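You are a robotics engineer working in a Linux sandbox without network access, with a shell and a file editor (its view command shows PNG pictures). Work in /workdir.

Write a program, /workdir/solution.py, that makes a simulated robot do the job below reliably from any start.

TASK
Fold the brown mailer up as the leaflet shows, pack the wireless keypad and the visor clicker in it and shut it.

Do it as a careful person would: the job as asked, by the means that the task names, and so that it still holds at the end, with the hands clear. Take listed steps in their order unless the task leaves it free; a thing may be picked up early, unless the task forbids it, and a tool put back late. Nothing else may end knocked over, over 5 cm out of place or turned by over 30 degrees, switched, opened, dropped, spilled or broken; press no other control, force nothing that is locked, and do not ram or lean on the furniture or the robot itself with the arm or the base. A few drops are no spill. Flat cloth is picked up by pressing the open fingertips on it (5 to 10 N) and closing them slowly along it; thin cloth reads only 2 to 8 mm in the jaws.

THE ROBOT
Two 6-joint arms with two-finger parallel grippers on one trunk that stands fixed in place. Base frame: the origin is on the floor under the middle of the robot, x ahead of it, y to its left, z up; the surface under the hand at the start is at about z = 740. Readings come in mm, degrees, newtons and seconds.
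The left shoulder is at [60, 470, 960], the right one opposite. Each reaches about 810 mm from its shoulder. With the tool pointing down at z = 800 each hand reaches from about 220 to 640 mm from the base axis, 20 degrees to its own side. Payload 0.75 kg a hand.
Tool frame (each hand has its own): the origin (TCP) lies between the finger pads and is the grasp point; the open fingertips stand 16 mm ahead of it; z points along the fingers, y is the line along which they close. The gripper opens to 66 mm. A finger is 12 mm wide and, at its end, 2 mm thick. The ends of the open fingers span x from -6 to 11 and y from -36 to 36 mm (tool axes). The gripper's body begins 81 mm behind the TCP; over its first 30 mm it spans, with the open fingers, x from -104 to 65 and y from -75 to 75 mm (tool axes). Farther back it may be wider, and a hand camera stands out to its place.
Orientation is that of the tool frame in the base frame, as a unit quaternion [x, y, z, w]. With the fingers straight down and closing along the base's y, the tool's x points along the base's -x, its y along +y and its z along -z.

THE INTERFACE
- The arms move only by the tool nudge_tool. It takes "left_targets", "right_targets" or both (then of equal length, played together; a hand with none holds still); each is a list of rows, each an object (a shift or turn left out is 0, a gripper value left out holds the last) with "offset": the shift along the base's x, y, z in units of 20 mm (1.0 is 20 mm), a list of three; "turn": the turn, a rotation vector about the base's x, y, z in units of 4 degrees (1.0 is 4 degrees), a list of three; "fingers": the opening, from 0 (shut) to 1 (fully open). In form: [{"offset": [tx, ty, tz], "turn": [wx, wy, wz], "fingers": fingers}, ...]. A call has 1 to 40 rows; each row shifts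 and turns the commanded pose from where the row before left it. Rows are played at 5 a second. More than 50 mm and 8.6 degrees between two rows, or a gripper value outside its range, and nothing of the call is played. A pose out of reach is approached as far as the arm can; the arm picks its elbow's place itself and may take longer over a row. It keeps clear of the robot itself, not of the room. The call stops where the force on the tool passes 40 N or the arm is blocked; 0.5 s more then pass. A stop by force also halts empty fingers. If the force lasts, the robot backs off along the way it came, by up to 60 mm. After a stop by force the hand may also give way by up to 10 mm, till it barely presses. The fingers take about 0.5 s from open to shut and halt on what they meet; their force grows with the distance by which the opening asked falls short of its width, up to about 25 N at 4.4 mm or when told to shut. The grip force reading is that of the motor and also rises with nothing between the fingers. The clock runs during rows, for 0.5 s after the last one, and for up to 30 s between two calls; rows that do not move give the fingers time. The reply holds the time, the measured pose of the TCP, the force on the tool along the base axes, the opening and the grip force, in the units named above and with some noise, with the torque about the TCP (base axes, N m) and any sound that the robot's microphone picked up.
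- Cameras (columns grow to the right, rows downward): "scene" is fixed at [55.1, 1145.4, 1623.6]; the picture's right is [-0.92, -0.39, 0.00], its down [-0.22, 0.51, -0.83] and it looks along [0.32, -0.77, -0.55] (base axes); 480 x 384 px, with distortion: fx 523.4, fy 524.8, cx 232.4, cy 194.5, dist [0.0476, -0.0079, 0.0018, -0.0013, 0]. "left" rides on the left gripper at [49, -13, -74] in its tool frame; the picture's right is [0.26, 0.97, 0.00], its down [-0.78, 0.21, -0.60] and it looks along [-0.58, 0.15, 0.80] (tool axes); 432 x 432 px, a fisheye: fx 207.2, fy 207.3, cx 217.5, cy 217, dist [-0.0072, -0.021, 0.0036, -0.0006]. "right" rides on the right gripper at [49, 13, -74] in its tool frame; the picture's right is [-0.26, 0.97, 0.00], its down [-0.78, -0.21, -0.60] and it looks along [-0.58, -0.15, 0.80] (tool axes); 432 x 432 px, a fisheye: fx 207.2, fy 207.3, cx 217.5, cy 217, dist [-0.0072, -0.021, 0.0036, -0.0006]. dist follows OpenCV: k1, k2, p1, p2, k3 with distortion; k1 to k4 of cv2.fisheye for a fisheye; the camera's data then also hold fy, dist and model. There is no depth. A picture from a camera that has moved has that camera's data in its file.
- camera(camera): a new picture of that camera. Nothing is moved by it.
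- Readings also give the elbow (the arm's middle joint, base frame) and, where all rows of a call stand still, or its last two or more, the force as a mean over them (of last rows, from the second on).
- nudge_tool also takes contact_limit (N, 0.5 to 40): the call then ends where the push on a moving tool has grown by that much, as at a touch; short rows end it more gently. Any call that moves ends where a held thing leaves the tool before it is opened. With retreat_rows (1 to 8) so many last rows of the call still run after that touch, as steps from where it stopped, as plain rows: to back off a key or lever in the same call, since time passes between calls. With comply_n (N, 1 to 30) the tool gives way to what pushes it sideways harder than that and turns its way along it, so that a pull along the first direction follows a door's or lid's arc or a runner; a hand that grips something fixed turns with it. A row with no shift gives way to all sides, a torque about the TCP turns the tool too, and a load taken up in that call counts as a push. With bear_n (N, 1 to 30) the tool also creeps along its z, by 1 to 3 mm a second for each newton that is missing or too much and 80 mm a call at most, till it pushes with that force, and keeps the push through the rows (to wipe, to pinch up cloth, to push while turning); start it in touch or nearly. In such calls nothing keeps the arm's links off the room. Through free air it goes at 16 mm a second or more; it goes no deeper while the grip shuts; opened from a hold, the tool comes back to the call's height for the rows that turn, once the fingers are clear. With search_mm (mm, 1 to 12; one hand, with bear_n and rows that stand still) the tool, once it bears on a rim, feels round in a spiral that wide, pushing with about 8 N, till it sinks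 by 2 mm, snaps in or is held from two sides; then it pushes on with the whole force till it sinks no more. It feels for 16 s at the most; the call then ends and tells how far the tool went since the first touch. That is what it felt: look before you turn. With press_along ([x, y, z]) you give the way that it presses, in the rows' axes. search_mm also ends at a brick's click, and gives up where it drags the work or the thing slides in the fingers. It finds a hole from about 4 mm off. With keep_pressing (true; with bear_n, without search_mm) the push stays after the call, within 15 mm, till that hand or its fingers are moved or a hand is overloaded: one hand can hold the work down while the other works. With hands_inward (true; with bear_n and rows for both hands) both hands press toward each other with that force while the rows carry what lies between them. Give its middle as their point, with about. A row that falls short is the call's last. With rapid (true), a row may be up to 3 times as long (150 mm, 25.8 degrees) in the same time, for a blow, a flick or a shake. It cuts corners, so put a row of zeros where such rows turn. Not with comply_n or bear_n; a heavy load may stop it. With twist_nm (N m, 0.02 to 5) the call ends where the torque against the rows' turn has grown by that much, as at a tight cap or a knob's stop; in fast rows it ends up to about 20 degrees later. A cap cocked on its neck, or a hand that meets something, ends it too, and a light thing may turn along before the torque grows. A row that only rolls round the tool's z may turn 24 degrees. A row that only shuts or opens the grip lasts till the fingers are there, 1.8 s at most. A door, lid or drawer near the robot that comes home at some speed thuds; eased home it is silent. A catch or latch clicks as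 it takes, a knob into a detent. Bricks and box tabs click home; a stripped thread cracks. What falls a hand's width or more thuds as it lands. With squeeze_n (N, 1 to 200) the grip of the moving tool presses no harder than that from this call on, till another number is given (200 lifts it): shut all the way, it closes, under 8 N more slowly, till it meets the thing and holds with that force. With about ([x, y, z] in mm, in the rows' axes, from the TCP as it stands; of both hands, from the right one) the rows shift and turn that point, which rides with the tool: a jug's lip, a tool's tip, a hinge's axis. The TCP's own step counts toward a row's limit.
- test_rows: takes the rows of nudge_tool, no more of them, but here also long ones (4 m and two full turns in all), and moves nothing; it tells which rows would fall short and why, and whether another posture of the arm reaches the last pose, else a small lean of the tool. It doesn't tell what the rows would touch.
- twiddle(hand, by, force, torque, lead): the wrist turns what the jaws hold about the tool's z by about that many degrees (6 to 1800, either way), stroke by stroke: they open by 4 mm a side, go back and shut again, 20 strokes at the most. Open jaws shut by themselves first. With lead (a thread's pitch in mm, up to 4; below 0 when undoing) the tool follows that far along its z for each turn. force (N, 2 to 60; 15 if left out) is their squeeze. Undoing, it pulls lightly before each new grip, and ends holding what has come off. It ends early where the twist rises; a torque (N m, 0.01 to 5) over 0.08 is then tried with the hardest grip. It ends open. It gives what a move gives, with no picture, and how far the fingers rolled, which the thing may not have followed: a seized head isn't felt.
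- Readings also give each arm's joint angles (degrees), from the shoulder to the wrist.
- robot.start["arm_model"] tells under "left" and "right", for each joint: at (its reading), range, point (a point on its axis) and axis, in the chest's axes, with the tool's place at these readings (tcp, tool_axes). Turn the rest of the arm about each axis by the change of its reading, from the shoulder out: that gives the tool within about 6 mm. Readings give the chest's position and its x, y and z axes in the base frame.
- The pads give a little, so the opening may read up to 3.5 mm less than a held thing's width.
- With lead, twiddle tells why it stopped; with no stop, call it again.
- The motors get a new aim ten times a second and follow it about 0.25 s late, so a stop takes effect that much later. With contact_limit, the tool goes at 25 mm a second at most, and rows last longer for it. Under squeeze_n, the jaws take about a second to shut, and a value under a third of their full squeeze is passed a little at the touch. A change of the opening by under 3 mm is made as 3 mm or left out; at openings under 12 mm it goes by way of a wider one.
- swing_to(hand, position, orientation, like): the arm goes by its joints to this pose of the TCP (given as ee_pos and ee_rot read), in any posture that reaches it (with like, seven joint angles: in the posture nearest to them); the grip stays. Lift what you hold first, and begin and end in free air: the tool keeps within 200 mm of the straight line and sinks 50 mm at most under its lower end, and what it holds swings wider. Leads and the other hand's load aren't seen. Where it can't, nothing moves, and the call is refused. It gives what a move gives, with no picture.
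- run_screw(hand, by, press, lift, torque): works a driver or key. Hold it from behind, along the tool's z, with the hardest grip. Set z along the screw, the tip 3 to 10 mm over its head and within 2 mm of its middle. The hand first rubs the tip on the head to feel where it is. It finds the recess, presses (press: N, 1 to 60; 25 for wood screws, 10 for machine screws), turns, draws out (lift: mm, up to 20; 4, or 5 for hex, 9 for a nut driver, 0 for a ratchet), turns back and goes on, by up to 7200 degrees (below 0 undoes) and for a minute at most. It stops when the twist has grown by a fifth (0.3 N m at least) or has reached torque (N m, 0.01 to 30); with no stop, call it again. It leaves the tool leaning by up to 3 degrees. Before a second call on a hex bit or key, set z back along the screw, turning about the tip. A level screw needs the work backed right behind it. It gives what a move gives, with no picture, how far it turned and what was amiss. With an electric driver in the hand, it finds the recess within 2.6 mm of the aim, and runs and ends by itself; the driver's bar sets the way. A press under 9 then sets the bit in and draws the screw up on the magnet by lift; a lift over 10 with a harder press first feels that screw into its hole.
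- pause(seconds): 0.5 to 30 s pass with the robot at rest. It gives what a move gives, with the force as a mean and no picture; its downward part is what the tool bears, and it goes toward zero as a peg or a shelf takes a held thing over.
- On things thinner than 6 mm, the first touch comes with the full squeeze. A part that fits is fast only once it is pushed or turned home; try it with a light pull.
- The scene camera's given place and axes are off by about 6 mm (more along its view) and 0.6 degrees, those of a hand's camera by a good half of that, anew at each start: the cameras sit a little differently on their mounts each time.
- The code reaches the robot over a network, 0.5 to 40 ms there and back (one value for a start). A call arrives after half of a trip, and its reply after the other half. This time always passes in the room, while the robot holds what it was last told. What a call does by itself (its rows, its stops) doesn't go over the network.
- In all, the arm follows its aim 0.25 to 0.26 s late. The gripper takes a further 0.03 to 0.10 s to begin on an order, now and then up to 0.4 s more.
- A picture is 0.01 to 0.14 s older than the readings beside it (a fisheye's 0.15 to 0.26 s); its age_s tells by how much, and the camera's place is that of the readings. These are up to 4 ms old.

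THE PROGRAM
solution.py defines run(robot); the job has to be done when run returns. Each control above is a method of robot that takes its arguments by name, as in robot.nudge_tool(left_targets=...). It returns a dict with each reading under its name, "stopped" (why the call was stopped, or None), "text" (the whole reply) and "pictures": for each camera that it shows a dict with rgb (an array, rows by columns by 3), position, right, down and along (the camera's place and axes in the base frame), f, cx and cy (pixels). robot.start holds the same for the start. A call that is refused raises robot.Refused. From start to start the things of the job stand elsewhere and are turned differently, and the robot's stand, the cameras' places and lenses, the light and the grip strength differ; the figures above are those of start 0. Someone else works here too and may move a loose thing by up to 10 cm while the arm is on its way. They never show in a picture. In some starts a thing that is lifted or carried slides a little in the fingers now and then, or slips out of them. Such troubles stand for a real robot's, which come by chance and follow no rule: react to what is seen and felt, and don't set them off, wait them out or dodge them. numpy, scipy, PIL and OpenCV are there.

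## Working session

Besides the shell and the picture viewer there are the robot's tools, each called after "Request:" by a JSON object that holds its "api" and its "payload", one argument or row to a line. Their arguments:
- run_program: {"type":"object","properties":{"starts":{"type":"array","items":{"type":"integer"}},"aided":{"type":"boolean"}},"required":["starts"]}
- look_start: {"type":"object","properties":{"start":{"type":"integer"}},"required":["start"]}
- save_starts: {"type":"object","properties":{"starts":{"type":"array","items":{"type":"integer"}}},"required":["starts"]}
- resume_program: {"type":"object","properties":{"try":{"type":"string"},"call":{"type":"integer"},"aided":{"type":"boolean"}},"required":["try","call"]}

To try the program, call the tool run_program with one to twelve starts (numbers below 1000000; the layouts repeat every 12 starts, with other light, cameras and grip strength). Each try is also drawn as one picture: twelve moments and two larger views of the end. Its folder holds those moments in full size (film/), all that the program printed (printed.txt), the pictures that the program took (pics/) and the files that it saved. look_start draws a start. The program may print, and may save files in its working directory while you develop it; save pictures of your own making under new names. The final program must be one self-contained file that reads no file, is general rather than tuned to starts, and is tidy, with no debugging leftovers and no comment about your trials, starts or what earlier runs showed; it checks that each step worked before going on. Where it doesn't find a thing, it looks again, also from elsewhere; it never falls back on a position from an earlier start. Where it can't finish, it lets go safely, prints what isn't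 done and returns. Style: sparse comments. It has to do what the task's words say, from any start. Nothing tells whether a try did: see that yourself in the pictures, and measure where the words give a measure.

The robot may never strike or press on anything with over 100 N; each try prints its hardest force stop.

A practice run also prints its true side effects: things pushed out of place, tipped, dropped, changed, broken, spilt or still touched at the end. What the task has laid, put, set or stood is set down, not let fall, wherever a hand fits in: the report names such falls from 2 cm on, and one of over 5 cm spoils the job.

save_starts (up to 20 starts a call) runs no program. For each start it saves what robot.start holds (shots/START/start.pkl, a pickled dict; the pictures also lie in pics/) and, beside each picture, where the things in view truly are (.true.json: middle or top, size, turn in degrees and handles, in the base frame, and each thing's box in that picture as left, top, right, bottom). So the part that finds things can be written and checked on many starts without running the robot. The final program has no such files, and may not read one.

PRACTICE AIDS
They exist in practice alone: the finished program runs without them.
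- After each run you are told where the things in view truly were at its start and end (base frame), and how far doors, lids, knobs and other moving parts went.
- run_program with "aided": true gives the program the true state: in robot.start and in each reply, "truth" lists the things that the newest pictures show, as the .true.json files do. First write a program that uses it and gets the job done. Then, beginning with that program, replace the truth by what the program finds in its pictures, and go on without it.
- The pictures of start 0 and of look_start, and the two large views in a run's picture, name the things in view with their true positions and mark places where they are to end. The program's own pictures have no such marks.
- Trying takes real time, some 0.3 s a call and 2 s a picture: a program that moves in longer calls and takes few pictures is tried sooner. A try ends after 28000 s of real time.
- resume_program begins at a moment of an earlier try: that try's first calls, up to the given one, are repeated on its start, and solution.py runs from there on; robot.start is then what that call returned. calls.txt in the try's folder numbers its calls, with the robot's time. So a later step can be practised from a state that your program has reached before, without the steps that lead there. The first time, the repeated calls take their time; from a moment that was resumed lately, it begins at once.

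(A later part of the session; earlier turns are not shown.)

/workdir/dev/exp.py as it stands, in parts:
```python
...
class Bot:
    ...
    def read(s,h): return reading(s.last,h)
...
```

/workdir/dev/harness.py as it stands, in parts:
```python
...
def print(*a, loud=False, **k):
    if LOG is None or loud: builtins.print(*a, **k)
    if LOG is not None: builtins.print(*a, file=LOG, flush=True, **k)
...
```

```bash
cd /workdir; cat src/i_find.py src/j_look.py
```

```text
# ------------------------------------------------ finding things on the table

CELL = 4.0
GRID_X, GRID_Y = np.arange(40, 1100, CELL), np.arange(-720, 900, CELL)
GRID = np.stack(np.meshgrid(GRID_X, GRID_Y, [TABLE], indexing="ij"), -1)[:, :, 0]
LEAFLET = Solid((0, -210, 210, -97, 97), (265, -210, 210, -3, 3), step=20.0)
ROUND_LEAFLET = Solid((0, -218, 218, -105, 105), (273, -218, 218, -9, 9), step=20.0)

# Size, and the print on the top face as patches of (x, y, width, length, grey).
ITEMS = {"clicker": ((40, 72, 17), [(0, 0, 39, 71, 0.25), (0, 21.5, 27, 12.5, 0.9), (0, 5, 27, 12.5, 0.9), (0, -23, 27, 5, 0.63)]),
         "keypad": ((46, 114, 18), [(0, 0, 46, 114, 1.0), (0, 45.5, 30, 5, 0.75), (0, -39, 35, 12, 0.22), (0, -39, 22, 5.5, 0.7)]
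                    + [(x, y, *key) for x in (-12.5, 0, 12.5) for y in (26.7, 11.7, -3.3, -18.3)
                       for key in ((10, 11, 0.22), (4.5, 6.5, 0.75))])}
LEAST_LIKENESS = {"clicker": 0.73, "keypad": 0.6}
MIDDLE_OF_KEYS = {"clicker": 13.25, "keypad": 4.2}


def from_above(view, layer, points, dark=0.36):
    """A layer of a picture at points in the room, and where the picture shows them."""
    pixels = view.project(points)
    steep = unit(view.T[:3, 3] - points)[..., 2] > 0.3
    return view.sample(layer, pixels), view.inside(pixels, 6) & steep & (view.sample(view.light, pixels) > dark * view.white)


def patch(x, y, radius, cell, z=0.0):
    steps = np.arange(-radius, radius + 0.1, cell)
    return np.stack(np.meshgrid(x + steps, y + steps, [TABLE + z], indexing="ij"), -1)[:, :, 0]


def correlate(image, kernel):
    return cv2.filter2D(image.astype(np.float32), -1, kernel.astype(np.float32), borderType=cv2.BORDER_CONSTANT)


def middle_value(layers, seen):
    """The median over the pictures that show each point, and how many do."""
    count = np.sum(seen, 0)
    ranked = np.sort(np.where(seen, layers, 1e6), 0)
    low, high = [np.take_along_axis(ranked, np.maximum(k, 0)[None], 0)[0] for k in ((count - 1) // 2, count // 2)]
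    return (low + high) / 2 * (count > 0), count


def guess_blank(view, yaws=range(-180, 180, 5)):
    """The place at which the flat blank best covers what is brown in a picture."""
    warm, seen = from_above(view, view.warm, GRID[::2, ::2])
    brown = np.where(seen, np.clip((warm - np.percentile(warm[seen], 30)) / 0.06 - 1, -1, 1), 0)
    brown *= 1 - 0.7 * from_above(view, view.glare, GRID[::2, ::2])[0]
    best = (-np.inf, None)
    for yaw in yaws:
        shape = np.zeros((81, 81), np.uint8)
        for _, _, _, outline in PANELS.values():
            cv2.fillConvexPoly(shape, (outline @ rot(2, yaw)[:2, :2].T / (2 * CELL) + 40.5)[:, ::-1].astype(int), 1)
        kernel = 1.7 * shape - 0.7 * cv2.dilate(shape, np.ones((7, 7)))
        score = correlate(brown, kernel) * (norm(GRID[::2, ::2, :2], axis=2) < 650)
        i, j = np.unravel_index(score.argmax(), score.shape)
        best = max(best, (score[i, j] / np.abs(kernel).sum(), (GRID_X[2 * i], GRID_Y[2 * j], yaw)))
    return best


def off_blank(M, points):
    """How far points lie outside the flat blank."""
    xy = at(inv(M), points)[..., :2]
    return -np.max([depth_in(outline, xy) for _, _, _, outline in PANELS.values()], 0)


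def tint_map(views, M):
    """How much less green each point of the grid is than the table round the blank, and where that is known."""
    away, tints, seens = off_blank(M, GRID), [], []
    for view in views:
        tint, seen = from_above(view, np.log(view.smooth + 5) @ np.float32([1, -1.5, 0.5]), GRID)
        ring = seen & (away > 12) & (away < 60)
        if ring.sum() > 200:
            tints.append(tint - np.median(tint[ring]))
            seens.append(seen)
    tint, count = middle_value(tints, seens)
    return gaussian_filter(tint, 1.2), (minimum_filter(count, 7) > 0) & (away > 15)


def find_table(views, M):
    """The corners of the table top and the place of the leaflet on it, both by the edges at which the table's tint ends."""
    (tint, known), xy = tint_map(views, M), GRID[..., :2]
    edges = np.stack(np.gradient(tint), -1)
    edges *= ((known & (minimum_filter(tint, 9) < 0.035)) / (norm(edges, axis=2) + 0.003))[..., None]

    def side(yaw):
        way = rot(2, yaw)[:2, 0]
        beyond = np.int32(np.maximum((xy - M[:2, 3]) @ way, 0) / CELL + 0.5).ravel()
        strength = gaussian_filter(np.bincount(beyond, (edges @ way).ravel() ** 3)[1:], 1)
        strength *= 1 + CELL * np.arange(len(strength)) / 300  # the edges of what lies on the table are nearer
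        return strength.max(), (CELL * (strength.argmax() + 1) + M[:2, 3] @ way) * way

    sides = max(([side(yaw + 90 * k) for k in range(4)] for yaw in range(90)), key=lambda four: sum(s for s, _ in four))
    outline = np.array([sides[k][1] + sides[k - 1][1] for k in range(4)])
    inside, best, window = depth_in(outline, xy), (-np.inf, None), patch(0, 0, 240, CELL)
    elsewhere = 0.1 * (inside < -2) + 0.02 * (off_blank(M, GRID) < 0)
    for yaw in np.arange(-180, 0, 1.5):
        out = (np.abs(window @ rot(2, yaw))[..., :2] - LEAFLET.high[:2]).max(-1)
        score = sum(correlate(edges[..., k] * (inside > 16), np.gradient(np.tanh(-out / CELL), axis=k)) for k in (0, 1))
        score -= correlate(elsewhere, out < 0)
        i, j = np.unravel_index(score.argmax(), score.shape)
        best = max(best, (score[i, j], (GRID_X[i], GRID_Y[j], yaw)))
    return outline, on_table(*best[1])


def weigh(view, table, things, middle):
    """Marks in a half-size picture what must be card and what cannot be. The robot is dark, and counts as neither."""
    pixels = np.stack(np.meshgrid(*[np.arange(0, n, 2) for n in view.light.shape[::-1]]), -1)
    eye, rays = view.T[:3, 3], view.rays(pixels)
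    ground = eye + rays * (TABLE - eye[2]) / np.minimum(rays[..., 2:], -1e-6)
    brown = np.clip((view.warm[::2, ::2] - view.neutral - 0.06) / 0.025, -1, 1)
    lit = cv2.erode(np.uint8(view.light > 0.36 * view.white), np.ones((3, 3)))[::2, ::2]
    view.evidence = np.where(brown > 0, depth_in(table, ground[..., :2]) > 0, lit) * brown * view.inside(pixels)
    view.evidence *= 1 - 0.7 * view.glare[::2, ::2]
    view.evidence *= min(norm(middle - eye) / view.focus[0] / 1.4, 1.2) ** 2  # a view from close by is not to outweigh the others
    for solid, T in things:
        hidden = cv2.fillConvexPoly(np.zeros(brown.shape), cv2.convexHull(np.int32(view.project(at(T, solid.points)) / 2)), 1)
        view.evidence[(hidden > 0) & ((brown > 0) | (solid is not ROUND_LEAFLET))] = 0


def printed(name, xy, blur):
    """The grey of an item's top face, and of the table round it."""
    grey = np.full(xy.shape[:-1], 0.6)
    for x, y, w, h, tone in ITEMS[name][1]:
        share = np.clip(0.5 - (np.abs(xy - (x, y)) - (w / 2, h / 2)) / (2 * blur), 0, 1).prod(-1)
        grey += share * (tone - grey)
    return grey


def likeness(name, view, place, cell=1.5):
    """How well a picture shows an item's print at a place (x, y, yaw, height), whatever shadows lie on it."""
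    P = np.stack(np.meshgrid(*[np.arange(2 - n / 2, n / 2 - 1.9, cell) for n in ITEMS[name][0][:2]], [place[3]]), -1)[:, :, 0]
    light, seen = from_above(view, view.light, at(on_table(*place[:3]), P), 0)
    a, b = [gaussian_filter(grey, 1 / cell) / gaussian_filter(grey, 17 / cell) for grey in (light + 5, printed(name, P[..., :2], 1.5))]
    return np.corrcoef(a.ravel(), b.ravel())[0, 1] if seen.all() and light.std() > 1 else 0.0


def seek_item(name, views, points, where):
    """The best matches for an item, either way round, in a grid of points at the height of its top."""
    cell, (w, h, _) = points[1, 0, 0] - points[0, 0, 0], ITEMS[name][0]
    layers, seens = zip(*[from_above(view, view.light / view.white, points, 0.12) for view in views])
    light, count = middle_value(layers, seens)
    found, window = [], patch(0, 0, 72, cell)
    for yaw in range(-180, 180, 8):
        xy = (window @ rot(2, yaw))[..., :2]
        mask = (np.abs(xy) < (w / 2 + 6, h / 2 + 6)).all(-1)
        kernel = printed(name, xy, cell)
        kernel = unit(((kernel - kernel[mask].mean()) * mask).ravel()).reshape(mask.shape)
        spread = correlate(light ** 2, mask) - correlate(light, mask) ** 2 / mask.sum()
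        score = correlate(light, kernel) / np.sqrt(np.abs(spread) + 1e-3 * mask.sum()) * ((count > 0) & where)
        i, j = np.unravel_index(score.argmax(), score.shape)
        found.append((score[i, j], (*points[i, j, :2], yaw)))
    best = max(found)[1]
    return [best] + [max(f for f in found if low < abs(wrap(f[1][2] - best[2])) <= low + 90)[1] for low in (40, 130)]


def find_item(name, views, around=None, radius=150, raised=0.0, where=True):
    """An item's place (x, y, yaw) on the table, or None."""
    z = ITEMS[name][0][2] + raised

    def fitted(first):
        scores = np.array([likeness(name, view, (*first, z), 3) for view in views])
        best = [views[k] for k in np.argsort(-scores)[:3] if scores[k] >= min(0.8 * scores.max(), scores.max())]
        fit = minimize(lambda x: -np.mean([likeness(name, view, (*x, z)) for view in best]), first, method="Nelder-Mead",
                       options={"initial_simplex": first + 3 * np.tri(4, 3, -1), "xatol": 0.2, "fatol": 0.002})
        return -fit.fun, tuple(fit.x)

    points = GRID + z * UP if around is None else patch(*around[:2], radius, 2.5, z)
    score, place = max(map(fitted, seek_item(name, views, points, where)))
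    turned = (*at(on_table(*place), (0, 2 * MIDDLE_OF_KEYS[name], 0))[:2], place[2] + 180)
    score, place = max((score, place), fitted(turned))
    print('item', name, np.array(place), round(score, 2))  # DEV
    return place if score > LEAST_LIKENESS[name] else None


# ---------------------------------------------------------- keeping track

SURVEY = np.array([(55, 8, 74, 0, 92, 55), (42, 0, 85, 0, 58, 25), (30, -3, 90, 0, 80, 30), (5, -3, 90, 0, 80, 5)], float)
BLOCKS = {name: Solid((0, -w / 2, w / 2, -l / 2, l / 2), (h, -w / 2, w / 2, -l / 2, l / 2), step=8.0)
          for name, ((w, l, h), _) in ITEMS.items()}


# The shapes in which a wing, a side wall and the lid come to rest.
SHAPES = {"right wing": [{"right wing": 0}, {"right wing": 88}],
          "right outer": [side_angles(row) for row in ((3, 2, 8), (48, 4, 15), (50, 36, 14), (52, 52, 62), (90, 88, 92))],
          "tuck": [{"lid": lid, "tuck": tuck} for lid, tuck in ((9, 66), (52, 70), (90, 89))]}


def outward(hand, point, tilt, swivel=0.0, roll=0.0):
    """The tool, leaning away from its shoulder."""
    return lean(tilt, heading(point - shoulder(hand)) + swivel * SIDE[hand], roll * SIDE[hand])


def differ(A, B, mm=12.0, degrees=8.0):
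    miss = inv(A) @ B
    return norm(miss[:2, 3]) > mm or abs(heading(miss[:, 0])) > degrees


def showing_blank(views, place, reach=28):
    """Those views whose cameras can be located against the flat blank."""
    frames, good = unfold(on_table(*place), {}), []
    for view in views:
        believed = view.T
        count, share = locate_camera(view, frames, reach)
        view.T = believed
        good += [view] * bool(count > 90 and share > 0.6)
    return good


class Watcher(Folder):
    """Finding the things and following the mailer's shape."""

    table, scene, locked = None, None, ()

    def look_round(self, shift):
        H, views = self.hands, []
        for q in SURVEY - (shift, 0, 0, 0, 0, shift):
            H.run({h: H.arc(h, q) for h in HANDS}, 2)
            views += [H.look(h) for h in HANDS]
        return views

    def calibrate_on(self, views, place):
        """Returns the blank's place, and whether the views are enough to trust the calibration."""
        for reach in (28, 6):
            good = showing_blank(views, place, reach)
            place, residual = calibrate(self.hands, good, place)
            for view in views:
                view.T = self.hands.camera_pose(view, self.hands[view.camera].error)
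        print('calibrated', place, round(residual, 2), len(good), len(views))  # DEV
        self.M = on_table(*place)
        self.table, leaflet = find_table(views, self.M)
        self.obstacles["leaflet"] = ROUND_LEAFLET, leaflet
        return place, residual < 0.55 and sum(view in good for view in views[8:]) >= 10

    def survey(self):
        """Finds the blank, the table, the leaflet and the items, and calibrates the arms on the blank."""
        H = self.hands
        for h in HANDS:
            H.swing(h, np.r_[min(H[h].angles[0], 50), SURVEY[-1, 1:5], min(H[h].angles[5], 50)])
        for shift in (0, 8, 25):
            views = self.look_round(shift)
            guesses = sorted(map(guess_blank, views[:6]), reverse=True)
            place = next((place for _, place in guesses if len(showing_blank(views, place)) >= 3), None)
            if place is None:
                continue
            place, _ = self.calibrate_on(views, place)
            for h in HANDS:
                room = self.room(h)
                for q in viewpoints(H[h], self.M, 9, lambda q: room(arm_parts(H[h], q)) > 24):
                    self.travel(h, q, 22)
                    H.send({h: [H[h].told]}, 1)
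                    views.append(H.look(h))
                self.travel(h, PARK, 22)
            if self.calibrate_on(views, place)[1]:
                beside = (np.abs(at(inv(self.obstacles["leaflet"][1]), GRID)) > LEAFLET.high + 10).any(-1)
                for name in ITEMS:
                    self.note(name, find_item(name, views, where=beside & (depth_in(self.table, GRID[..., :2]) > 0)))
                return
        raise Trouble("the flat mailer is not to be seen")

    def note(self, name, place):
        self.obstacles.pop(name, None)
        if place is not None:
            self.obstacles[name] = BLOCKS[name], on_table(*place)
            self.last_seen[name], self.unsearched[name] = on_table(*place)[:3, 3], []

    def look_at(self, point):
        """A picture of a point of the table from well above it, or None."""
        for hand in sorted(HANDS, key=lambda h: norm(point - shoulder(h))):
            clearance = self.clearance(hand)
            for far, tilt, swivel in stances((185, 230, 290), (15, 30, 45, 0, 58), (0, 25, -25)):
                q = self.hands[hand].solve(pose(point, outward(hand, point, tilt, swivel)) @ pose((0, 0, -far)), 4)
                if q is not None and clearance(q) > 24:
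                    self.park(OTHER[hand])
                    self.look_from(hand, q)
                    return self.hands.look(hand)
        return None

    def whereabouts(self, name):
        """Where an item lies; if it is lost, it is sought ever farther from where it was last seen."""
        if name not in self.obstacles and not self.unsearched.get(name):
            last = self.last_seen.get(name, self.M[:3, 3])
            points = patch(*last[:2], 840, 140).reshape(-1, 3)
            points = points[(depth_in(self.table, points[:, :2]) > -50) & (norm(points[:, :2], axis=1) < 900) & (points[:, 0] > 140)]
            self.unsearched[name] = sorted(np.maximum(points, (PLATE_X + 70, -np.inf, 0)), key=lambda point: -norm(point - last))
        while name not in self.obstacles:
            if not self.unsearched[name]:
                raise Trouble(f"the {name} is not to be seen")
            point = self.unsearched[name].pop()
            view = self.look_at(point)
            self.note(name, view and find_item(name, [view], point, 130))
        return self.obstacles[name][1]

    def views(self, closely=False):
        """Pictures from where the hands are and from the scene camera; closely, first from above the front."""
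        H, views = self.hands, []
        if closely:
            self.look_from(self.worker, self.lookout(self.worker, 1))
            views.append(H.look(self.worker))
            self.park(self.worker)
        views += [H.look(h) for h in HANDS]
        if self.scene is not None:
            views.append(H.look("scene"))
            views[-1].T = self.scene
        things = list(self.obstacles.values()) + [(BLOCKS[name], self.M @ place) for name, place in self.contents.items()]
        for view in views:
            weigh(view, self.table, things, self.M[:3, 3])
        return views

    def state(self, shape=()):
        angles = {**self.angles, **self.mirrored(dict(shape))}
        return np.array([*self.M[:2, 3], heading(self.M[:, 0])] + [angles.get(name, 0.0) for name in CREASES])

    def see_blank(self):
        """Finds the flat blank anew, and the scene camera's place by it."""
        self.scene, flat = None, np.zeros(len(CREASES))
        views, spread = self.views(), np.r_[10, 10, 5, flat + 0.1]
        fits = [fit_mailer(views, [self.state()], spread)]
        if fits[0][1] < 0.6:
            guesses = [guess_blank(view, heading(self.M[:, 0]) + np.arange(-80, 81, 5))[1] for view in views]
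            fits += [fit_mailer(views, [np.r_[guess, flat]], spread) for guess in guesses]
        x, share = max(fits, key=lambda fit: fit[1])
        if share < 0.4:
            raise Trouble("the flat mailer is not to be seen")
        self.M = on_table(*x[:3])
        scene = self.hands.look("scene")
        count, share = locate_camera(scene, self.frames(), 12)
        self.scene = scene.T if count > 120 and share > 0.55 else None
        print('blank', self.M[:2, 3], round(heading(self.M[:, 0]), 1), 'scene', count, round(share, 2))  # DEV

    def see(self, *free, closely=False, unsure=False, parked=True):
        """Measures the mailer's place and its creases; the free ones may be far from where they are expected."""
        self.park(*[h for h in HANDS if parked and not self.hands[h].push.any()])
        priors = [self.state()] + [self.state(shape) for name in free if unsure for shape in SHAPES.get(name, ())]
        doubt = 35.0 if unsure and len(priors) == 1 else 18.0
        fixed = [name for name in CREASES if name.split()[0] in self.locked and "wing" not in name] + ["back", "front"] * bool(self.locked)
        creases = np.array([0.3 if name in fixed else doubt if self.named(name) in free else 3.0 for name in CREASES])
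        views = self.views(closely)
        x, share = fit_mailer(views, priors, np.r_[5, 5, 2.5, creases])
        for spread in (np.r_[18, 18, 8, creases], np.r_[5, 5, 2.5, creases + (creases + 6) * (creases > 1)], np.r_[45, 45, 16, creases]):
            if share < 0.55:
                x, share = max((x, share), fit_mailer(views, priors, spread), key=lambda fit: fit[1])
        self.share = share  # DEV
        if share < 0.3:
            raise Trouble("the mailer is not to be seen")
        most = {"left wing": 92, "right wing": 92, "tuck": 72 if x[3 + CREASES.index("lid")] < 14 else 180}
        self.M = on_table(*x[:3])
        self.angles.update({name: min(angle, most.get(name, 180)) for name, angle in zip(CREASES, x[3:]) if name not in fixed})

    def astray(self, target, mm=12.0, degrees=3.5):
        return differ(target, self.M, mm, degrees)
```

```bash
cd /workdir; cat src/m_pack.py src/m_shut.py
```

```text
# ----------------------------------------------------------------- packing
# The upright lid leaves room for the hand only if it leans to the front and sets an item down toward the back.
# The items end side by side, clear of where the wings and the tuck come down.

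# An item's middle, its slant, the height of its lower edge, and how far to the right of its middle it is held.
PACKING = {"clicker": (-24, 10, 18.5, 6, 0), "keypad": (6, 30, 26, 3, 17)}


def packing_pose(name, hand):
    (x, y, slant, lift, _), half = PACKING[name], ITEMS[name][0][0] / 2
    return pose((x, y - half, CARD + lift), rot(0, slant)) @ pose((0, half, 0), rot(2, 90 * SIDE[hand]))


def nudge_pose(x, y, z):
    """The shut fingers inside the box, turned so that the hand clears both the lid and the front wall."""
    return tip_at(np.array([x, y, z]), lean(np.interp(y, (-20, 50), (6, 35)), 90, 180))


class Packer(Builder):
    """Putting the items into the box."""

    def bring_near(self):
        """Slides the box to where both hands reach round its lid."""
        corners = np.c_[PANELS["floor"][3], np.zeros(4)]
        hand = surface(hand_parts(shifted(wing_pose({"back": 90, "right wing": 0}, (-20, -10, 0)), (30, 12, 0)), 0)) * (-1, 1, 1)

        def cost(xy):
            M = on_table(*xy, -90)
            short = 8 - self.on_top(at(M, corners)).min(), 20 - LEAFLET.gap(self.obstacles["leaflet"][1], at(M, hand))
            return norm((xy[0] - 340, 0.7 * (xy[1] + 5))) + 3 * np.maximum(short, 0).sum()

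        self.spot, self.bending = on_table(*min(product(range(325, 400, 5), range(-40, 30, 5)), key=cost), -90), ()
        for _ in range(3):
            if self.astray(self.spot, 10, 3):
                self.move_to(self.spot)

    def put_in(self, name):
        """Carries an item into the box and lets go of it there. Returns the hand."""
        H, hand = self.hands, nearer_hand(self.whereabouts(name))
        along, out = -SIDE[hand] * PACKING[name][4], rot(0, PACKING[name][2]) @ UP
        self.park(OTHER[hand])
        shape = self.pick(name, hand, stances((0, 180), (0, 12, -12), (0, 8, -8), (along,), (8.0,)))
        T = packing_pose(name, hand) @ grip_pose(name, 0, shape[1], 0, along, 8.0)
        if not self.carry(hand, name, self.M @ shifted(T, 85 * out)):
            raise Trouble(f"the {name} has slipped out of the fingers")
        H.settle(hand, 2.0, 3)
        self.see(parked=False)
        H.move(hand, self.M @ shifted(T, 22 * out), 8)
        H.settle(hand, 1.0, 3)
        H.move(hand, self.M @ T, 4)
        H.grip(hand, ITEMS[name][0][0] + 4.0)
        H[hand].load = []
        H.move(hand, self.M @ shifted(T, 25 * out), 5)
        H.move(hand, self.M @ shifted(T, 85 * out))
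        return hand

    def see_inside(self, name, hand):
        """Looks for an item in the box, from more than one place if need be. Returns whether it is there."""
        H = self.hands
        self.contents.pop(name, None)
        H.grip(hand, 66.0)
        for aside in (None, (0, 0, 15), (25, -10, 25), (-25, -10, 25)):
            if aside:
                self.travel(hand, H.joint_path(hand, [self.M @ shifted(nudge_pose(PACKING[name][0], 0, 95), aside)])[0])
            self.see(parked=False)
            place = find_item(name, [H.look(hand)], self.M[:2, 3], 90, CARD)
            place = None if place is None else inv(self.M) @ shifted(on_table(*place), CARD * UP)
            if place is not None and abs(place[0, 3]) < HALF_X and abs(place[1, 3]) < HALF_Y:
                self.contents[name] = place
                return True
        return False

    def shove(self, hand, x, first, last, back):
        """Sweeps the shut fingers along the floor, toward the front or the back."""
        self.park(OTHER[hand])
        self.employ(hand)
        x *= SIDE[hand]
        self.reach(hand, nudge_pose(x, first, 28), back)
        self.go(hand, [nudge_pose(x, y, 11) for y in np.linspace(first, last, 6)], 4)
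        self.go(hand, [nudge_pose(x, last + 7 * np.sign(first - last), 20), nudge_pose(x, -4, 95)])

    def pack(self, name):
        hand = "left" if name == "clicker" else "right"
        self.begin(hand)
        if name in self.obstacles or not self.see_inside(name, hand):
            if not self.see_inside(name, self.put_in(name)):
                raise Trouble(f"the {name} is not in the box")
        for _ in range(2):
            x, y = self.contents[name][:2, 3]
            print('  packed', name, x, y)  # DEV
            if name == "clicker" and y > -18:
                self.shove(hand, x, min(y + 37, 48), 3, rot(0, 32) @ (0, 0, 60))
            elif name == "keypad" and 5 < y < 25:
                self.shove(hand, max(x, 23), y - 37, 2, 60 * UP)
            else:
                break
            if not self.see_inside(name, hand):
                raise Trouble(f"the {name} is not to be seen in the box")


# ------------------------------------------- the wings, the tuck and the lid

def twist_pose(lid, tuck, slant, r=27.0, depth=25.0):
    """The right hand, coming from the side, with the tuck between its fingers."""
    F = unfold(np.eye(4), {"back": 90, "lid": lid, "tuck": tuck})["tuck"]
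    return F @ tip_at(np.array([72 - depth, 227 + r, CARD / 2]), aim((-cos(slant), -sin(slant), 0), (0, 0, -1)))


# The lid's and the tuck's angle, the tool's slant to the front and to the side, and the gap from its rear finger to the lid.
CLOSE = np.array([(0, 65, 0, 34, 30), (8, 85, 0, 32, 16), (20, 100, 2, 28, 10), (38, 113, 9, 23, 6), (58, 116, 21, 18, 3),
                  (71, 108, 29, 16, 0)], float)
SHUT_X = -20.0


def tip_corner(R):
    return np.array([8.0 if R[2, 0] < 0 else -3.0, 0, 16])


def corner_pose(lid, tuck, slant, pitch, gap, more=0.0, roll=0.0, r=31.0):
    """The pose and opening astride the tuck's crease, with one fingertip on the tuck and the other toward the lid."""
    F, across = unfold(np.eye(4), {"back": 90, "lid": lid, "tuck": tuck}), rot(0, slant)[:, 1]
    tip, face, R = at(F["tuck"], (SHUT_X, 227 + r, 0)), F["lid"][:3, 2], rot(0, slant) @ lean(pitch + more, 180, roll)
    opening = min((F["lid"][:3, 3] - tip) @ face / (across @ face) + gap, 66)
    return tip_at(tip + across * opening / 2, R, tip_corner(R)), opening


def lid_pose(lid, slant, opening, r, more=0.0, roll=0.0):
    """The hand with its rear fingertip on the lid."""
    R = rot(0, slant) @ lean(CLOSE[-1, 3] + more, 180, roll)
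    tip = at(unfold(np.eye(4), {"back": 90, "lid": lid})["lid"], (SHUT_X, 117.5 + r, 0))
    return tip_at(tip - rot(0, slant)[:, 1] * opening / 2, R, tip_corner(R))


class Shutter(Packer):
    """Steps six and seven of the leaflet."""

    def hold_box(self, hand, *creases):
        """Frees a hand to work on the lid while the other holds the floor beside the items."""
        self.begin(hand, "lid", *creases)
        if not self.hands[self.holder].holding:
            self.park(*HANDS)
            place = {"right": (35, -19, 30, 14, 193), "left": (-32, -16, 4, 90, 180)}[hand]
            shifts = [(SIDE[hand] * x, y) for x, y in ((0, 0), (6, -3), (-5, 6), (13, -8))]
            self.hold(*place, 16, shifts, [{"tuck": 116}] * ("tuck" in creases))
            self.see("lid", *creases)

    def tuck(self):
        H, hand, top = self.hands, "right", 116
        if self.angle("tuck") > 52:
            return
        self.hold_box(hand, "tuck")
        lid, first = self.angle("lid"), self.angle("tuck")
        slant, = self.choose(hand, stances((25, 18, 32, 10)), lambda s: [(twist_pose(0, a, s), {"tuck": a}) for a in (first, 60, top)],
                             3.0, ["tuck"])
        T = twist_pose(lid, first, slant)
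        self.reach(hand, T @ pose((0, 0, -42)), (15, 0, 0), 40.0)
        self.go(hand, [T])
        print('  tuck grip', H.grip(hand, 0.0))  # DEV
        self.go(hand, [twist_pose(lid * (1 - t), first + t * (top - first), slant) for t in np.linspace(0.1, 1, 14)])
        self.snap('twisted')  # DEV
        self.wait(CREEP)
        self.go(hand, [twist_pose(0, a, slant) for a in np.linspace(top, 68, 7)])
        H.grip(hand, 30.0)
        self.go(hand, [twist_pose(0, 68, slant) @ pose((0, 0, -55))])
        self.angles.update(lid=0.0, tuck=64.0)
        self.see("lid", "tuck")
        if self.angle("tuck") <= 52:
            raise Trouble("the tuck does not stay bent")

    def wing(self, hand):
        for _ in range(3):
            if hand + " wing" not in self.done:
                self.bend_wing(hand)
        if hand + " wing" not in self.done:
            raise Trouble(f"the {hand} wing does not stay bent")

    def bend_wing(self, hand):
        name, top = "right wing", 151
        self.hold_box(hand, name)
        self.strokes[hand + " wing"] += 1
        now, first = self.mirrored(self.angles), self.angle(name)

        def push(angle, *change):
            return wing_pose({**now, name: angle}, change)

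        def face(angle):
            return unfold(np.eye(4), {**now, name: angle})[name][:3, 2]

        def plan(*change):
            return ([(shifted(push(first, *change), back - 9 * face(first)), {})]
                    + [(push(a, *change), {name: a}) for a in (first, 50, 100, top)])

        back = np.array([30, 0, 0]) - 3 * face(first)
        change = self.choose(hand, stances((0, -10, -20, 8), (0, -10, 10), (0, -30, 30)), plan, 0.0, [name])
        self.reach(hand, shifted(push(first, *change), -9 * face(first)), back)
        angles = np.linspace(first, top, 20)
        self.go(hand, [push(a, *change) for a in angles], 8, [face(a) * min(a / 15, 4) for a in angles])
        self.snap('wing')  # DEV
        self.wait(CREEP)
        self.go(hand, [push(a, *change) for a in np.linspace(top, 62, 9)] + [shifted(push(62, *change), (30, 0, 0))])
        self.angles[self.named(name)] = 90.0
        self.see(name, "lid", closely=True, unsure=True)
        if self.stays(name, 84, 70):
            self.done.add(hand + " wing")

    def back_up(self):
        """Sets the holding hand's fingers behind the back wall, so that the box cannot slide away."""
        def plan(x, *stance):
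            return [(behind({"back": 90}, "back", (x, HALF_Y + 42), lean(*stance)), {})]

        options = stances((-35, -45), (63, 55, 72), (-30, -24, -18), (-45, 45, 0))
        T = plan(*self.choose(self.holder, options, plan, 0.0, ["back"]))[0][0]
        self.reach(self.holder, shifted(T, (0, 7, 0)), (-15, 12, 12))
        self.go(self.holder, [shifted(T, (0, 1, 0))])

    def check_wings(self, lid, tuck):
        """A wing that lands on its wall stops the lid, and the box gives way instead; both are then bent anew."""
        M = self.M
        self.angles.update(lid=lid, tuck=tuck)
        self.see("lid", "tuck", parked=False)
        if self.angle("lid") < 30 and self.astray(M, 10, 4):
            self.done -= {"left wing", "right wing"}
            raise Trouble("a wing catches on its wall")
        self.M = M

    def close(self):
        """Guides the tuck in behind the front wall with one finger, then presses the lid home with the other."""
        H, hand = self.hands, self.worker
        table = CLOSE.copy()
        table[0, 1] = self.angle("tuck")
        table[:, 0] = np.maximum(table[:, 0], self.angle("lid"))
        table[1:, 2:4] = [[np.interp(lid, CLOSE[:, 0], column) for column in CLOSE.T[2:4]] for lid in table[1:, 0]]
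        rows = [row_at(table, u) for u in np.linspace(0, 5, 21)]

        def plan(*stance):
            return [(corner_pose(*row, *stance)[0], {"lid": row[0], "tuck": row[1]}) for row in rows[::4]]

        stance = self.choose(hand, stances((0, 7, -7), (0, 180)), plan, 44.0, ["lid", "tuck"], 0.0)
        poses, openings = zip(*[corner_pose(*row, *stance) for row in rows])
        self.reach(hand, shifted(poses[0], 8 * UP), 20 * UP, openings[0])
        self.trace(hand, poses[:15], openings[:15])
        self.check_wings(*rows[14][:2])
        self.trace(hand, poses[15:], openings[15:])
        self.snap('shut')  # DEV
        lid, _, slant = rows[-1][:3]
        tip = at(poses[-1], tip_corner(poses[-1][:3, :3])) + rot(0, slant)[:, 1] * openings[-1] / 2
        r = norm(tip[1:] - (HALF_Y, WALL + CARD / 2))
        rows = np.linspace((lid, slant, openings[-1]), (lid + 5, 0, 66), 6)[1:]
        self.trace(hand, [lid_pose(*row, r, *stance) for row in rows], list(rows[:, 2]))
        self.snap('handed')  # DEV
        self.trace(hand, [lid_pose(a, 0, 66, r, *stance) for a in np.linspace(lid + 8, 94, 4)], most=12)
        self.snap('pressed')  # DEV
        if at(self.planned(H[hand].T), TIP)[2] > WALL + 8:
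            raise Trouble("the lid does not go down")
        self.wait(12)
        self.go(hand, [shifted(self.planned(H[hand].target), 70 * UP)])
        self.angles.update(lid=90.0, tuck=90.0)

    def shut(self):
        for hand in HANDS if self.angle("lid") < 14 else ():
            self.wing(hand)
        self.park(*HANDS)
        self.begin("left" if self.spot[1, 3] > -35 else "right", "lid", "tuck")
        self.see("lid", "tuck")
        self.back_up()
        self.close()
        self.go(self.holder, [shifted(self.planned(self.hands[self.holder].target), (-15, 20, 25))])
        self.park(*HANDS)
        self.wait(10)
        self.see("lid", "tuck", closely=True, unsure=True)
        if self.angle("lid") < 78:
            raise Trouble("the lid does not stay shut")
```

```bash
cd /workdir; rm -rf /tmp/src_094; cp -r src /tmp/src_094; cp solution.py /tmp/final_094.py; grep -n "DEV\|truth\|open(" solution.py | head; python3 -c "import ast;ast.parse(open('solution.py').read());print('ok')"
```

```text
ok
```

Request:
{"api": "run_program", "payload": {
  "starts": [144,145,146,147,148,149,150,151,152,153,154,155],
  "aided": false
}}

```text
start 144: the program ran to its end; ended at 2077 s after 1118 calls; force stops 0; side effects: none; picture: runs/094_start144/film.png
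truly, at the start (base frame, mm): brown mailer middle [348.0, 23.0, 741.0], turned -118.0 degrees; wireless keypad middle [548.0, -341.0, 749.0], turned 74.0 degrees; brown mailer inside top [352.0, 21.0, 743.0], turned -118.0 degrees; visor clicker middle [426.0, 338.0, 748.0], turned -137.0 degrees; brown mailer right back ear middle [372.0, -114.0, 741.0], turned to 0.0 degrees (shut 90.0, open 0.0); brown mailer right lid wing middle [454.0, -146.0, 741.0], turned to 0.0 degrees (shut 90.0, open 0.0); brown mailer right outer wall middle [292.0, -82.0, 741.0], turned to -0.0 degrees (shut 90.0, open 0.0); brown mailer right wall top middle [276.0, -112.0, 741.0], turned to 0.0 degrees (shut 90.0, open 0.0); brown mailer back wall middle [425.0, -18.0, 741.0], turned to -0.0 degrees (shut 90.0, open 0.0); brown mailer left front ear middle [324.0, 160.0, 741.0], turned to -0.0 degrees (shut 90.0, open 0.0); brown mailer right inner wall middle [261.0, -141.0, 741.0], turned to 0.0 degrees (shut 90.0, open 0.0); brown mailer left wall top middle [420.0, 158.0, 741.0], turned to 0.0 degrees (shut 90.0, open 0.0); brown mailer lid middle [500.0, -58.0, 741.0], turned to -0.0 degrees (shut 90.0, open 0.0); brown mailer left inner wall middle [435.0, 188.0, 741.0], turned to 0.0 degrees (shut 90.0, open 0.0); brown mailer left outer wall middle [404.0, 128.0, 741.0], turned to -0.0 degrees (shut 90.0, open 0.0); brown mailer tuck flap middle [572.0, -96.0, 741.0], turned to -0.0 degrees (shut 90.0, open 0.0)
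truly, at the end (base frame, mm): brown mailer middle [331.0, -7.0, 741.0], turned -91.0 degrees; wireless keypad middle [358.0, -15.0, 752.0], turned 1.0 degrees; brown mailer inside top [335.0, -7.0, 743.0], turned -91.0 degrees; visor clicker middle [303.0, 17.0, 751.0], turned 179.0 degrees; brown mailer right lid wing middle [386.0, -107.0, 858.0], turned to -1.0 degrees (shut 90.0, open 0.0); brown mailer left lid wing middle [365.0, 70.0, 858.0], turned to 89.6 degrees (shut 90.0, open 0.0); brown mailer left wall top middle [332.0, 78.0, 802.0], turned to 93.3 degrees (shut 90.0, open 0.0); brown mailer right wall top middle [330.0, -92.0, 802.0], turned to 93.2 degrees (shut 90.0, open 0.0); brown mailer left outer wall middle [332.0, 82.0, 772.0], turned to 89.6 degrees (shut 90.0, open 0.0); brown mailer right outer wall middle [330.0, -96.0, 772.0], turned to 89.6 degrees (shut 90.0, open 0.0); brown mailer left inner wall middle [332.0, 74.0, 772.0], turned to 86.1 degrees (shut 90.0, open 0.0); brown mailer tuck flap middle [364.0, -7.0, 928.0], turned to 52.5 degrees (shut 90.0, open 0.0); brown mailer right inner wall middle [330.0, -88.0, 772.0], turned to 86.1 degrees (shut 90.0, open 0.0); brown mailer lid middle [387.0, -8.0, 857.0], turned to 1.4 degrees (shut 90.0, open 0.0); brown mailer front wall middle [274.0, -6.0, 772.0], turned to 89.5 degrees (shut 90.0, open 0.0); brown mailer back wall middle [388.0, -8.0, 772.0], turned to 89.6 degrees (shut 90.0, open 0.0)
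truly, parts that move: brown mailer right back ear turns from 90 (shut) to 0 (open) degrees: 0 at the start, -0.1 to 146.4 on the way, 89.5 at the end; brown mailer right lid wing turns from 90 (shut) to 0 (open) degrees: 0 at the start, -5.8 to 0 on the way, -1 at the end; brown mailer right outer wall turns from 90 (shut) to 0 (open) degrees: -0 at the start, -0.1 to 90.4 on the way, 89.6 at the end; brown mailer right wall top turns from 90 (shut) to 0 (open) degrees: 0 at the start, 0 to 98.5 on the way, 93.2 at the end; brown mailer back wall turns from 90 (shut) to 0 (open) degrees: -0 at the start, -0 to 133.4 on the way, 89.6 at the end; brown mailer left front ear turns from 90 (shut) to 0 (open) degrees: -0 at the start, -75.9 to 145.3 on the way, 89.5 at the end; brown mailer right inner wall turns from 90 (shut) to 0 (open) degrees: 0 at the start, 0 to 109.2 on the way, 86.1 at the end; brown mailer left wall top turns from 90 (shut) to 0 (open) degrees: 0 at the start, 0 to 99.6 on the way, 93.3 at the end
Trying to fold the tuck: the tuck does not stay bent
Trying to fold the tuck: the tuck does not stay bent
Trying to fold the tuck: the tuck does not stay bent
Trying to fold the tuck: the tuck does not stay bent
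Trying to fold the tuck: the tuck does not stay bent
Trying to fold the tuck: the tuck does not stay bent
Not done: fold the tuck; fold the right wing; shut the lid

start 145: the program ran to its end; ended at 2168 s after 1316 calls; force stops 0; side effects: none; picture: runs/094_start145/film.png
truly, at the start (base frame, mm): brown mailer middle [441.0, 10.0, 741.0], turned -153.0 degrees; wireless keypad middle [246.0, -273.0, 749.0], turned 178.0 degrees; brown mailer inside top [443.0, 6.0, 743.0], turned -153.0 degrees; visor clicker middle [696.0, 204.0, 748.0], turned -20.0 degrees; brown mailer right back ear middle [383.0, -117.0, 741.0], turned to 0.0 degrees (shut 90.0, open 0.0); brown mailer right inner wall middle [276.0, -75.0, 741.0], turned to 0.0 degrees (shut 90.0, open 0.0); brown mailer right wall top middle [305.0, -60.0, 741.0], turned to 0.0 degrees (shut 90.0, open 0.0); brown mailer right outer wall middle [335.0, -45.0, 741.0], turned to -0.0 degrees (shut 90.0, open 0.0); brown mailer right lid wing middle [432.0, -190.0, 741.0], turned to 0.0 degrees (shut 90.0, open 0.0); brown mailer back wall middle [481.0, -68.0, 741.0], turned to -0.0 degrees (shut 90.0, open 0.0); brown mailer right front ear middle [304.0, 36.0, 741.0], turned to -0.0 degrees (shut 90.0, open 0.0); brown mailer lid middle [520.0, -143.0, 741.0], turned to -0.0 degrees (shut 90.0, open 0.0); brown mailer tuck flap middle [558.0, -216.0, 741.0], turned to -0.0 degrees (shut 90.0, open 0.0); brown mailer front wall middle [402.0, 87.0, 741.0], turned to 0.0 degrees (shut 90.0, open 0.0); brown mailer left back ear middle [578.0, -16.0, 741.0], turned to 0.0 degrees (shut 90.0, open 0.0); brown mailer left lid wing middle [609.0, -98.0, 741.0], turned to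 0.0 degrees (shut 90.0, open 0.0)
truly, at the end (base frame, mm): brown mailer middle [383.0, -33.0, 741.0], turned -91.0 degrees; wireless keypad middle [409.0, -38.0, 752.0], turned -3.0 degrees; brown mailer inside top [387.0, -34.0, 743.0], turned -91.0 degrees; visor clicker middle [360.0, -9.0, 751.0], turned 176.0 degrees; brown mailer right lid wing middle [440.0, -134.0, 858.0], turned to -1.2 degrees (shut 90.0, open 0.0); brown mailer left lid wing middle [420.0, 43.0, 858.0], turned to 88.9 degrees (shut 90.0, open 0.0); brown mailer left wall top middle [385.0, 52.0, 802.0], turned to 93.4 degrees (shut 90.0, open 0.0); brown mailer right wall top middle [382.0, -119.0, 802.0], turned to 93.7 degrees (shut 90.0, open 0.0); brown mailer left outer wall middle [385.0, 55.0, 772.0], turned to 89.6 degrees (shut 90.0, open 0.0); brown mailer right outer wall middle [381.0, -122.0, 772.0], turned to 89.6 degrees (shut 90.0, open 0.0); brown mailer tuck flap middle [423.0, -34.0, 932.0], turned to 45.0 degrees (shut 90.0, open 0.0); brown mailer left inner wall middle [385.0, 48.0, 772.0], turned to 85.9 degrees (shut 90.0, open 0.0); brown mailer right inner wall middle [382.0, -115.0, 772.0], turned to 85.7 degrees (shut 90.0, open 0.0); brown mailer lid middle [441.0, -35.0, 857.0], turned to -0.7 degrees (shut 90.0, open 0.0); brown mailer front wall middle [327.0, -32.0, 772.0], turned to 89.8 degrees (shut 90.0, open 0.0); brown mailer back wall middle [440.0, -35.0, 772.0], turned to 89.7 degrees (shut 90.0, open 0.0)
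truly, parts that move: brown mailer right back ear turns from 90 (shut) to 0 (open) degrees: 0 at the start, 0 to 147 on the way, 89.5 at the end; brown mailer right inner wall turns from 90 (shut) to 0 (open) degrees: 0 at the start, -0.1 to 111.1 on the way, 85.7 at the end; brown mailer right wall top turns from 90 (shut) to 0 (open) degrees: 0 at the start, -1.6 to 97.7 on the way, 93.7 at the end; brown mailer right outer wall turns from 90 (shut) to 0 (open) degrees: -0 at the start, -0.1 to 90.4 on the way, 89.6 at the end; brown mailer right lid wing turns from 90 (shut) to 0 (open) degrees: 0 at the start, -4.8 to 0.3 on the way, -1.2 at the end; brown mailer back wall turns from 90 (shut) to 0 (open) degrees: -0 at the start, -0 to 129.5 on the way, 89.7 at the end; brown mailer right front ear turns from 90 (shut) to 0 (open) degrees: -0 at the start, -73.7 to 145.8 on the way, 89.5 at the end; brown mailer lid turns from 90 (shut) to 0 (open) degrees: -0 at the start, -3.6 to 4.7 on the way, -0.7 at the end
The mailer stays where it is: the hands cannot slide the mailer
Trying to fold the tuck: the tuck does not stay bent
Trying to fold the tuck: the tuck does not stay bent
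Trying to fold the tuck: the left hand finds no free way
Trying to fold the tuck: the tuck does not stay bent
Trying to fold the tuck: the tuck does not stay bent
Trying to fold the tuck: the left hand finds no free way
Not done: fold the tuck; fold the right wing; shut the lid

start 146: the program ran to its end; ended at 2369 s after 1359 calls; force stops 0; side effects: none; picture: runs/094_start146/film.png
truly, at the start (base frame, mm): brown mailer middle [429.0, -14.0, 741.0], turned -140.0 degrees; wireless keypad middle [366.0, -286.0, 749.0], turned -157.0 degrees; brown mailer inside top [431.0, -17.0, 743.0], turned -140.0 degrees; visor clicker middle [715.0, 193.0, 748.0], turned -56.0 degrees; brown mailer right back ear middle [399.0, -150.0, 741.0], turned to 0.0 degrees (shut 90.0, open 0.0); brown mailer right lid wing middle [463.0, -211.0, 741.0], turned to 0.0 degrees (shut 90.0, open 0.0); brown mailer right inner wall middle [286.0, -133.0, 741.0], turned to 0.0 degrees (shut 90.0, open 0.0); brown mailer right wall top middle [311.0, -112.0, 741.0], turned to 0.0 degrees (shut 90.0, open 0.0); brown mailer right outer wall middle [337.0, -90.0, 741.0], turned to -0.0 degrees (shut 90.0, open 0.0); brown mailer back wall middle [485.0, -81.0, 741.0], turned to -0.0 degrees (shut 90.0, open 0.0); brown mailer lid middle [539.0, -146.0, 741.0], turned to -0.0 degrees (shut 90.0, open 0.0); brown mailer right front ear middle [289.0, -19.0, 741.0], turned to -0.0 degrees (shut 90.0, open 0.0); brown mailer tuck flap middle [592.0, -209.0, 741.0], turned to -0.0 degrees (shut 90.0, open 0.0); brown mailer front wall middle [373.0, 53.0, 741.0], turned to 0.0 degrees (shut 90.0, open 0.0); brown mailer left lid wing middle [616.0, -83.0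, 741.0], turned to 0.0 degrees (shut 90.0, open 0.0); brown mailer left back ear middle [568.0, -9.0, 741.0], turned to 0.0 degrees (shut 90.0, open 0.0)
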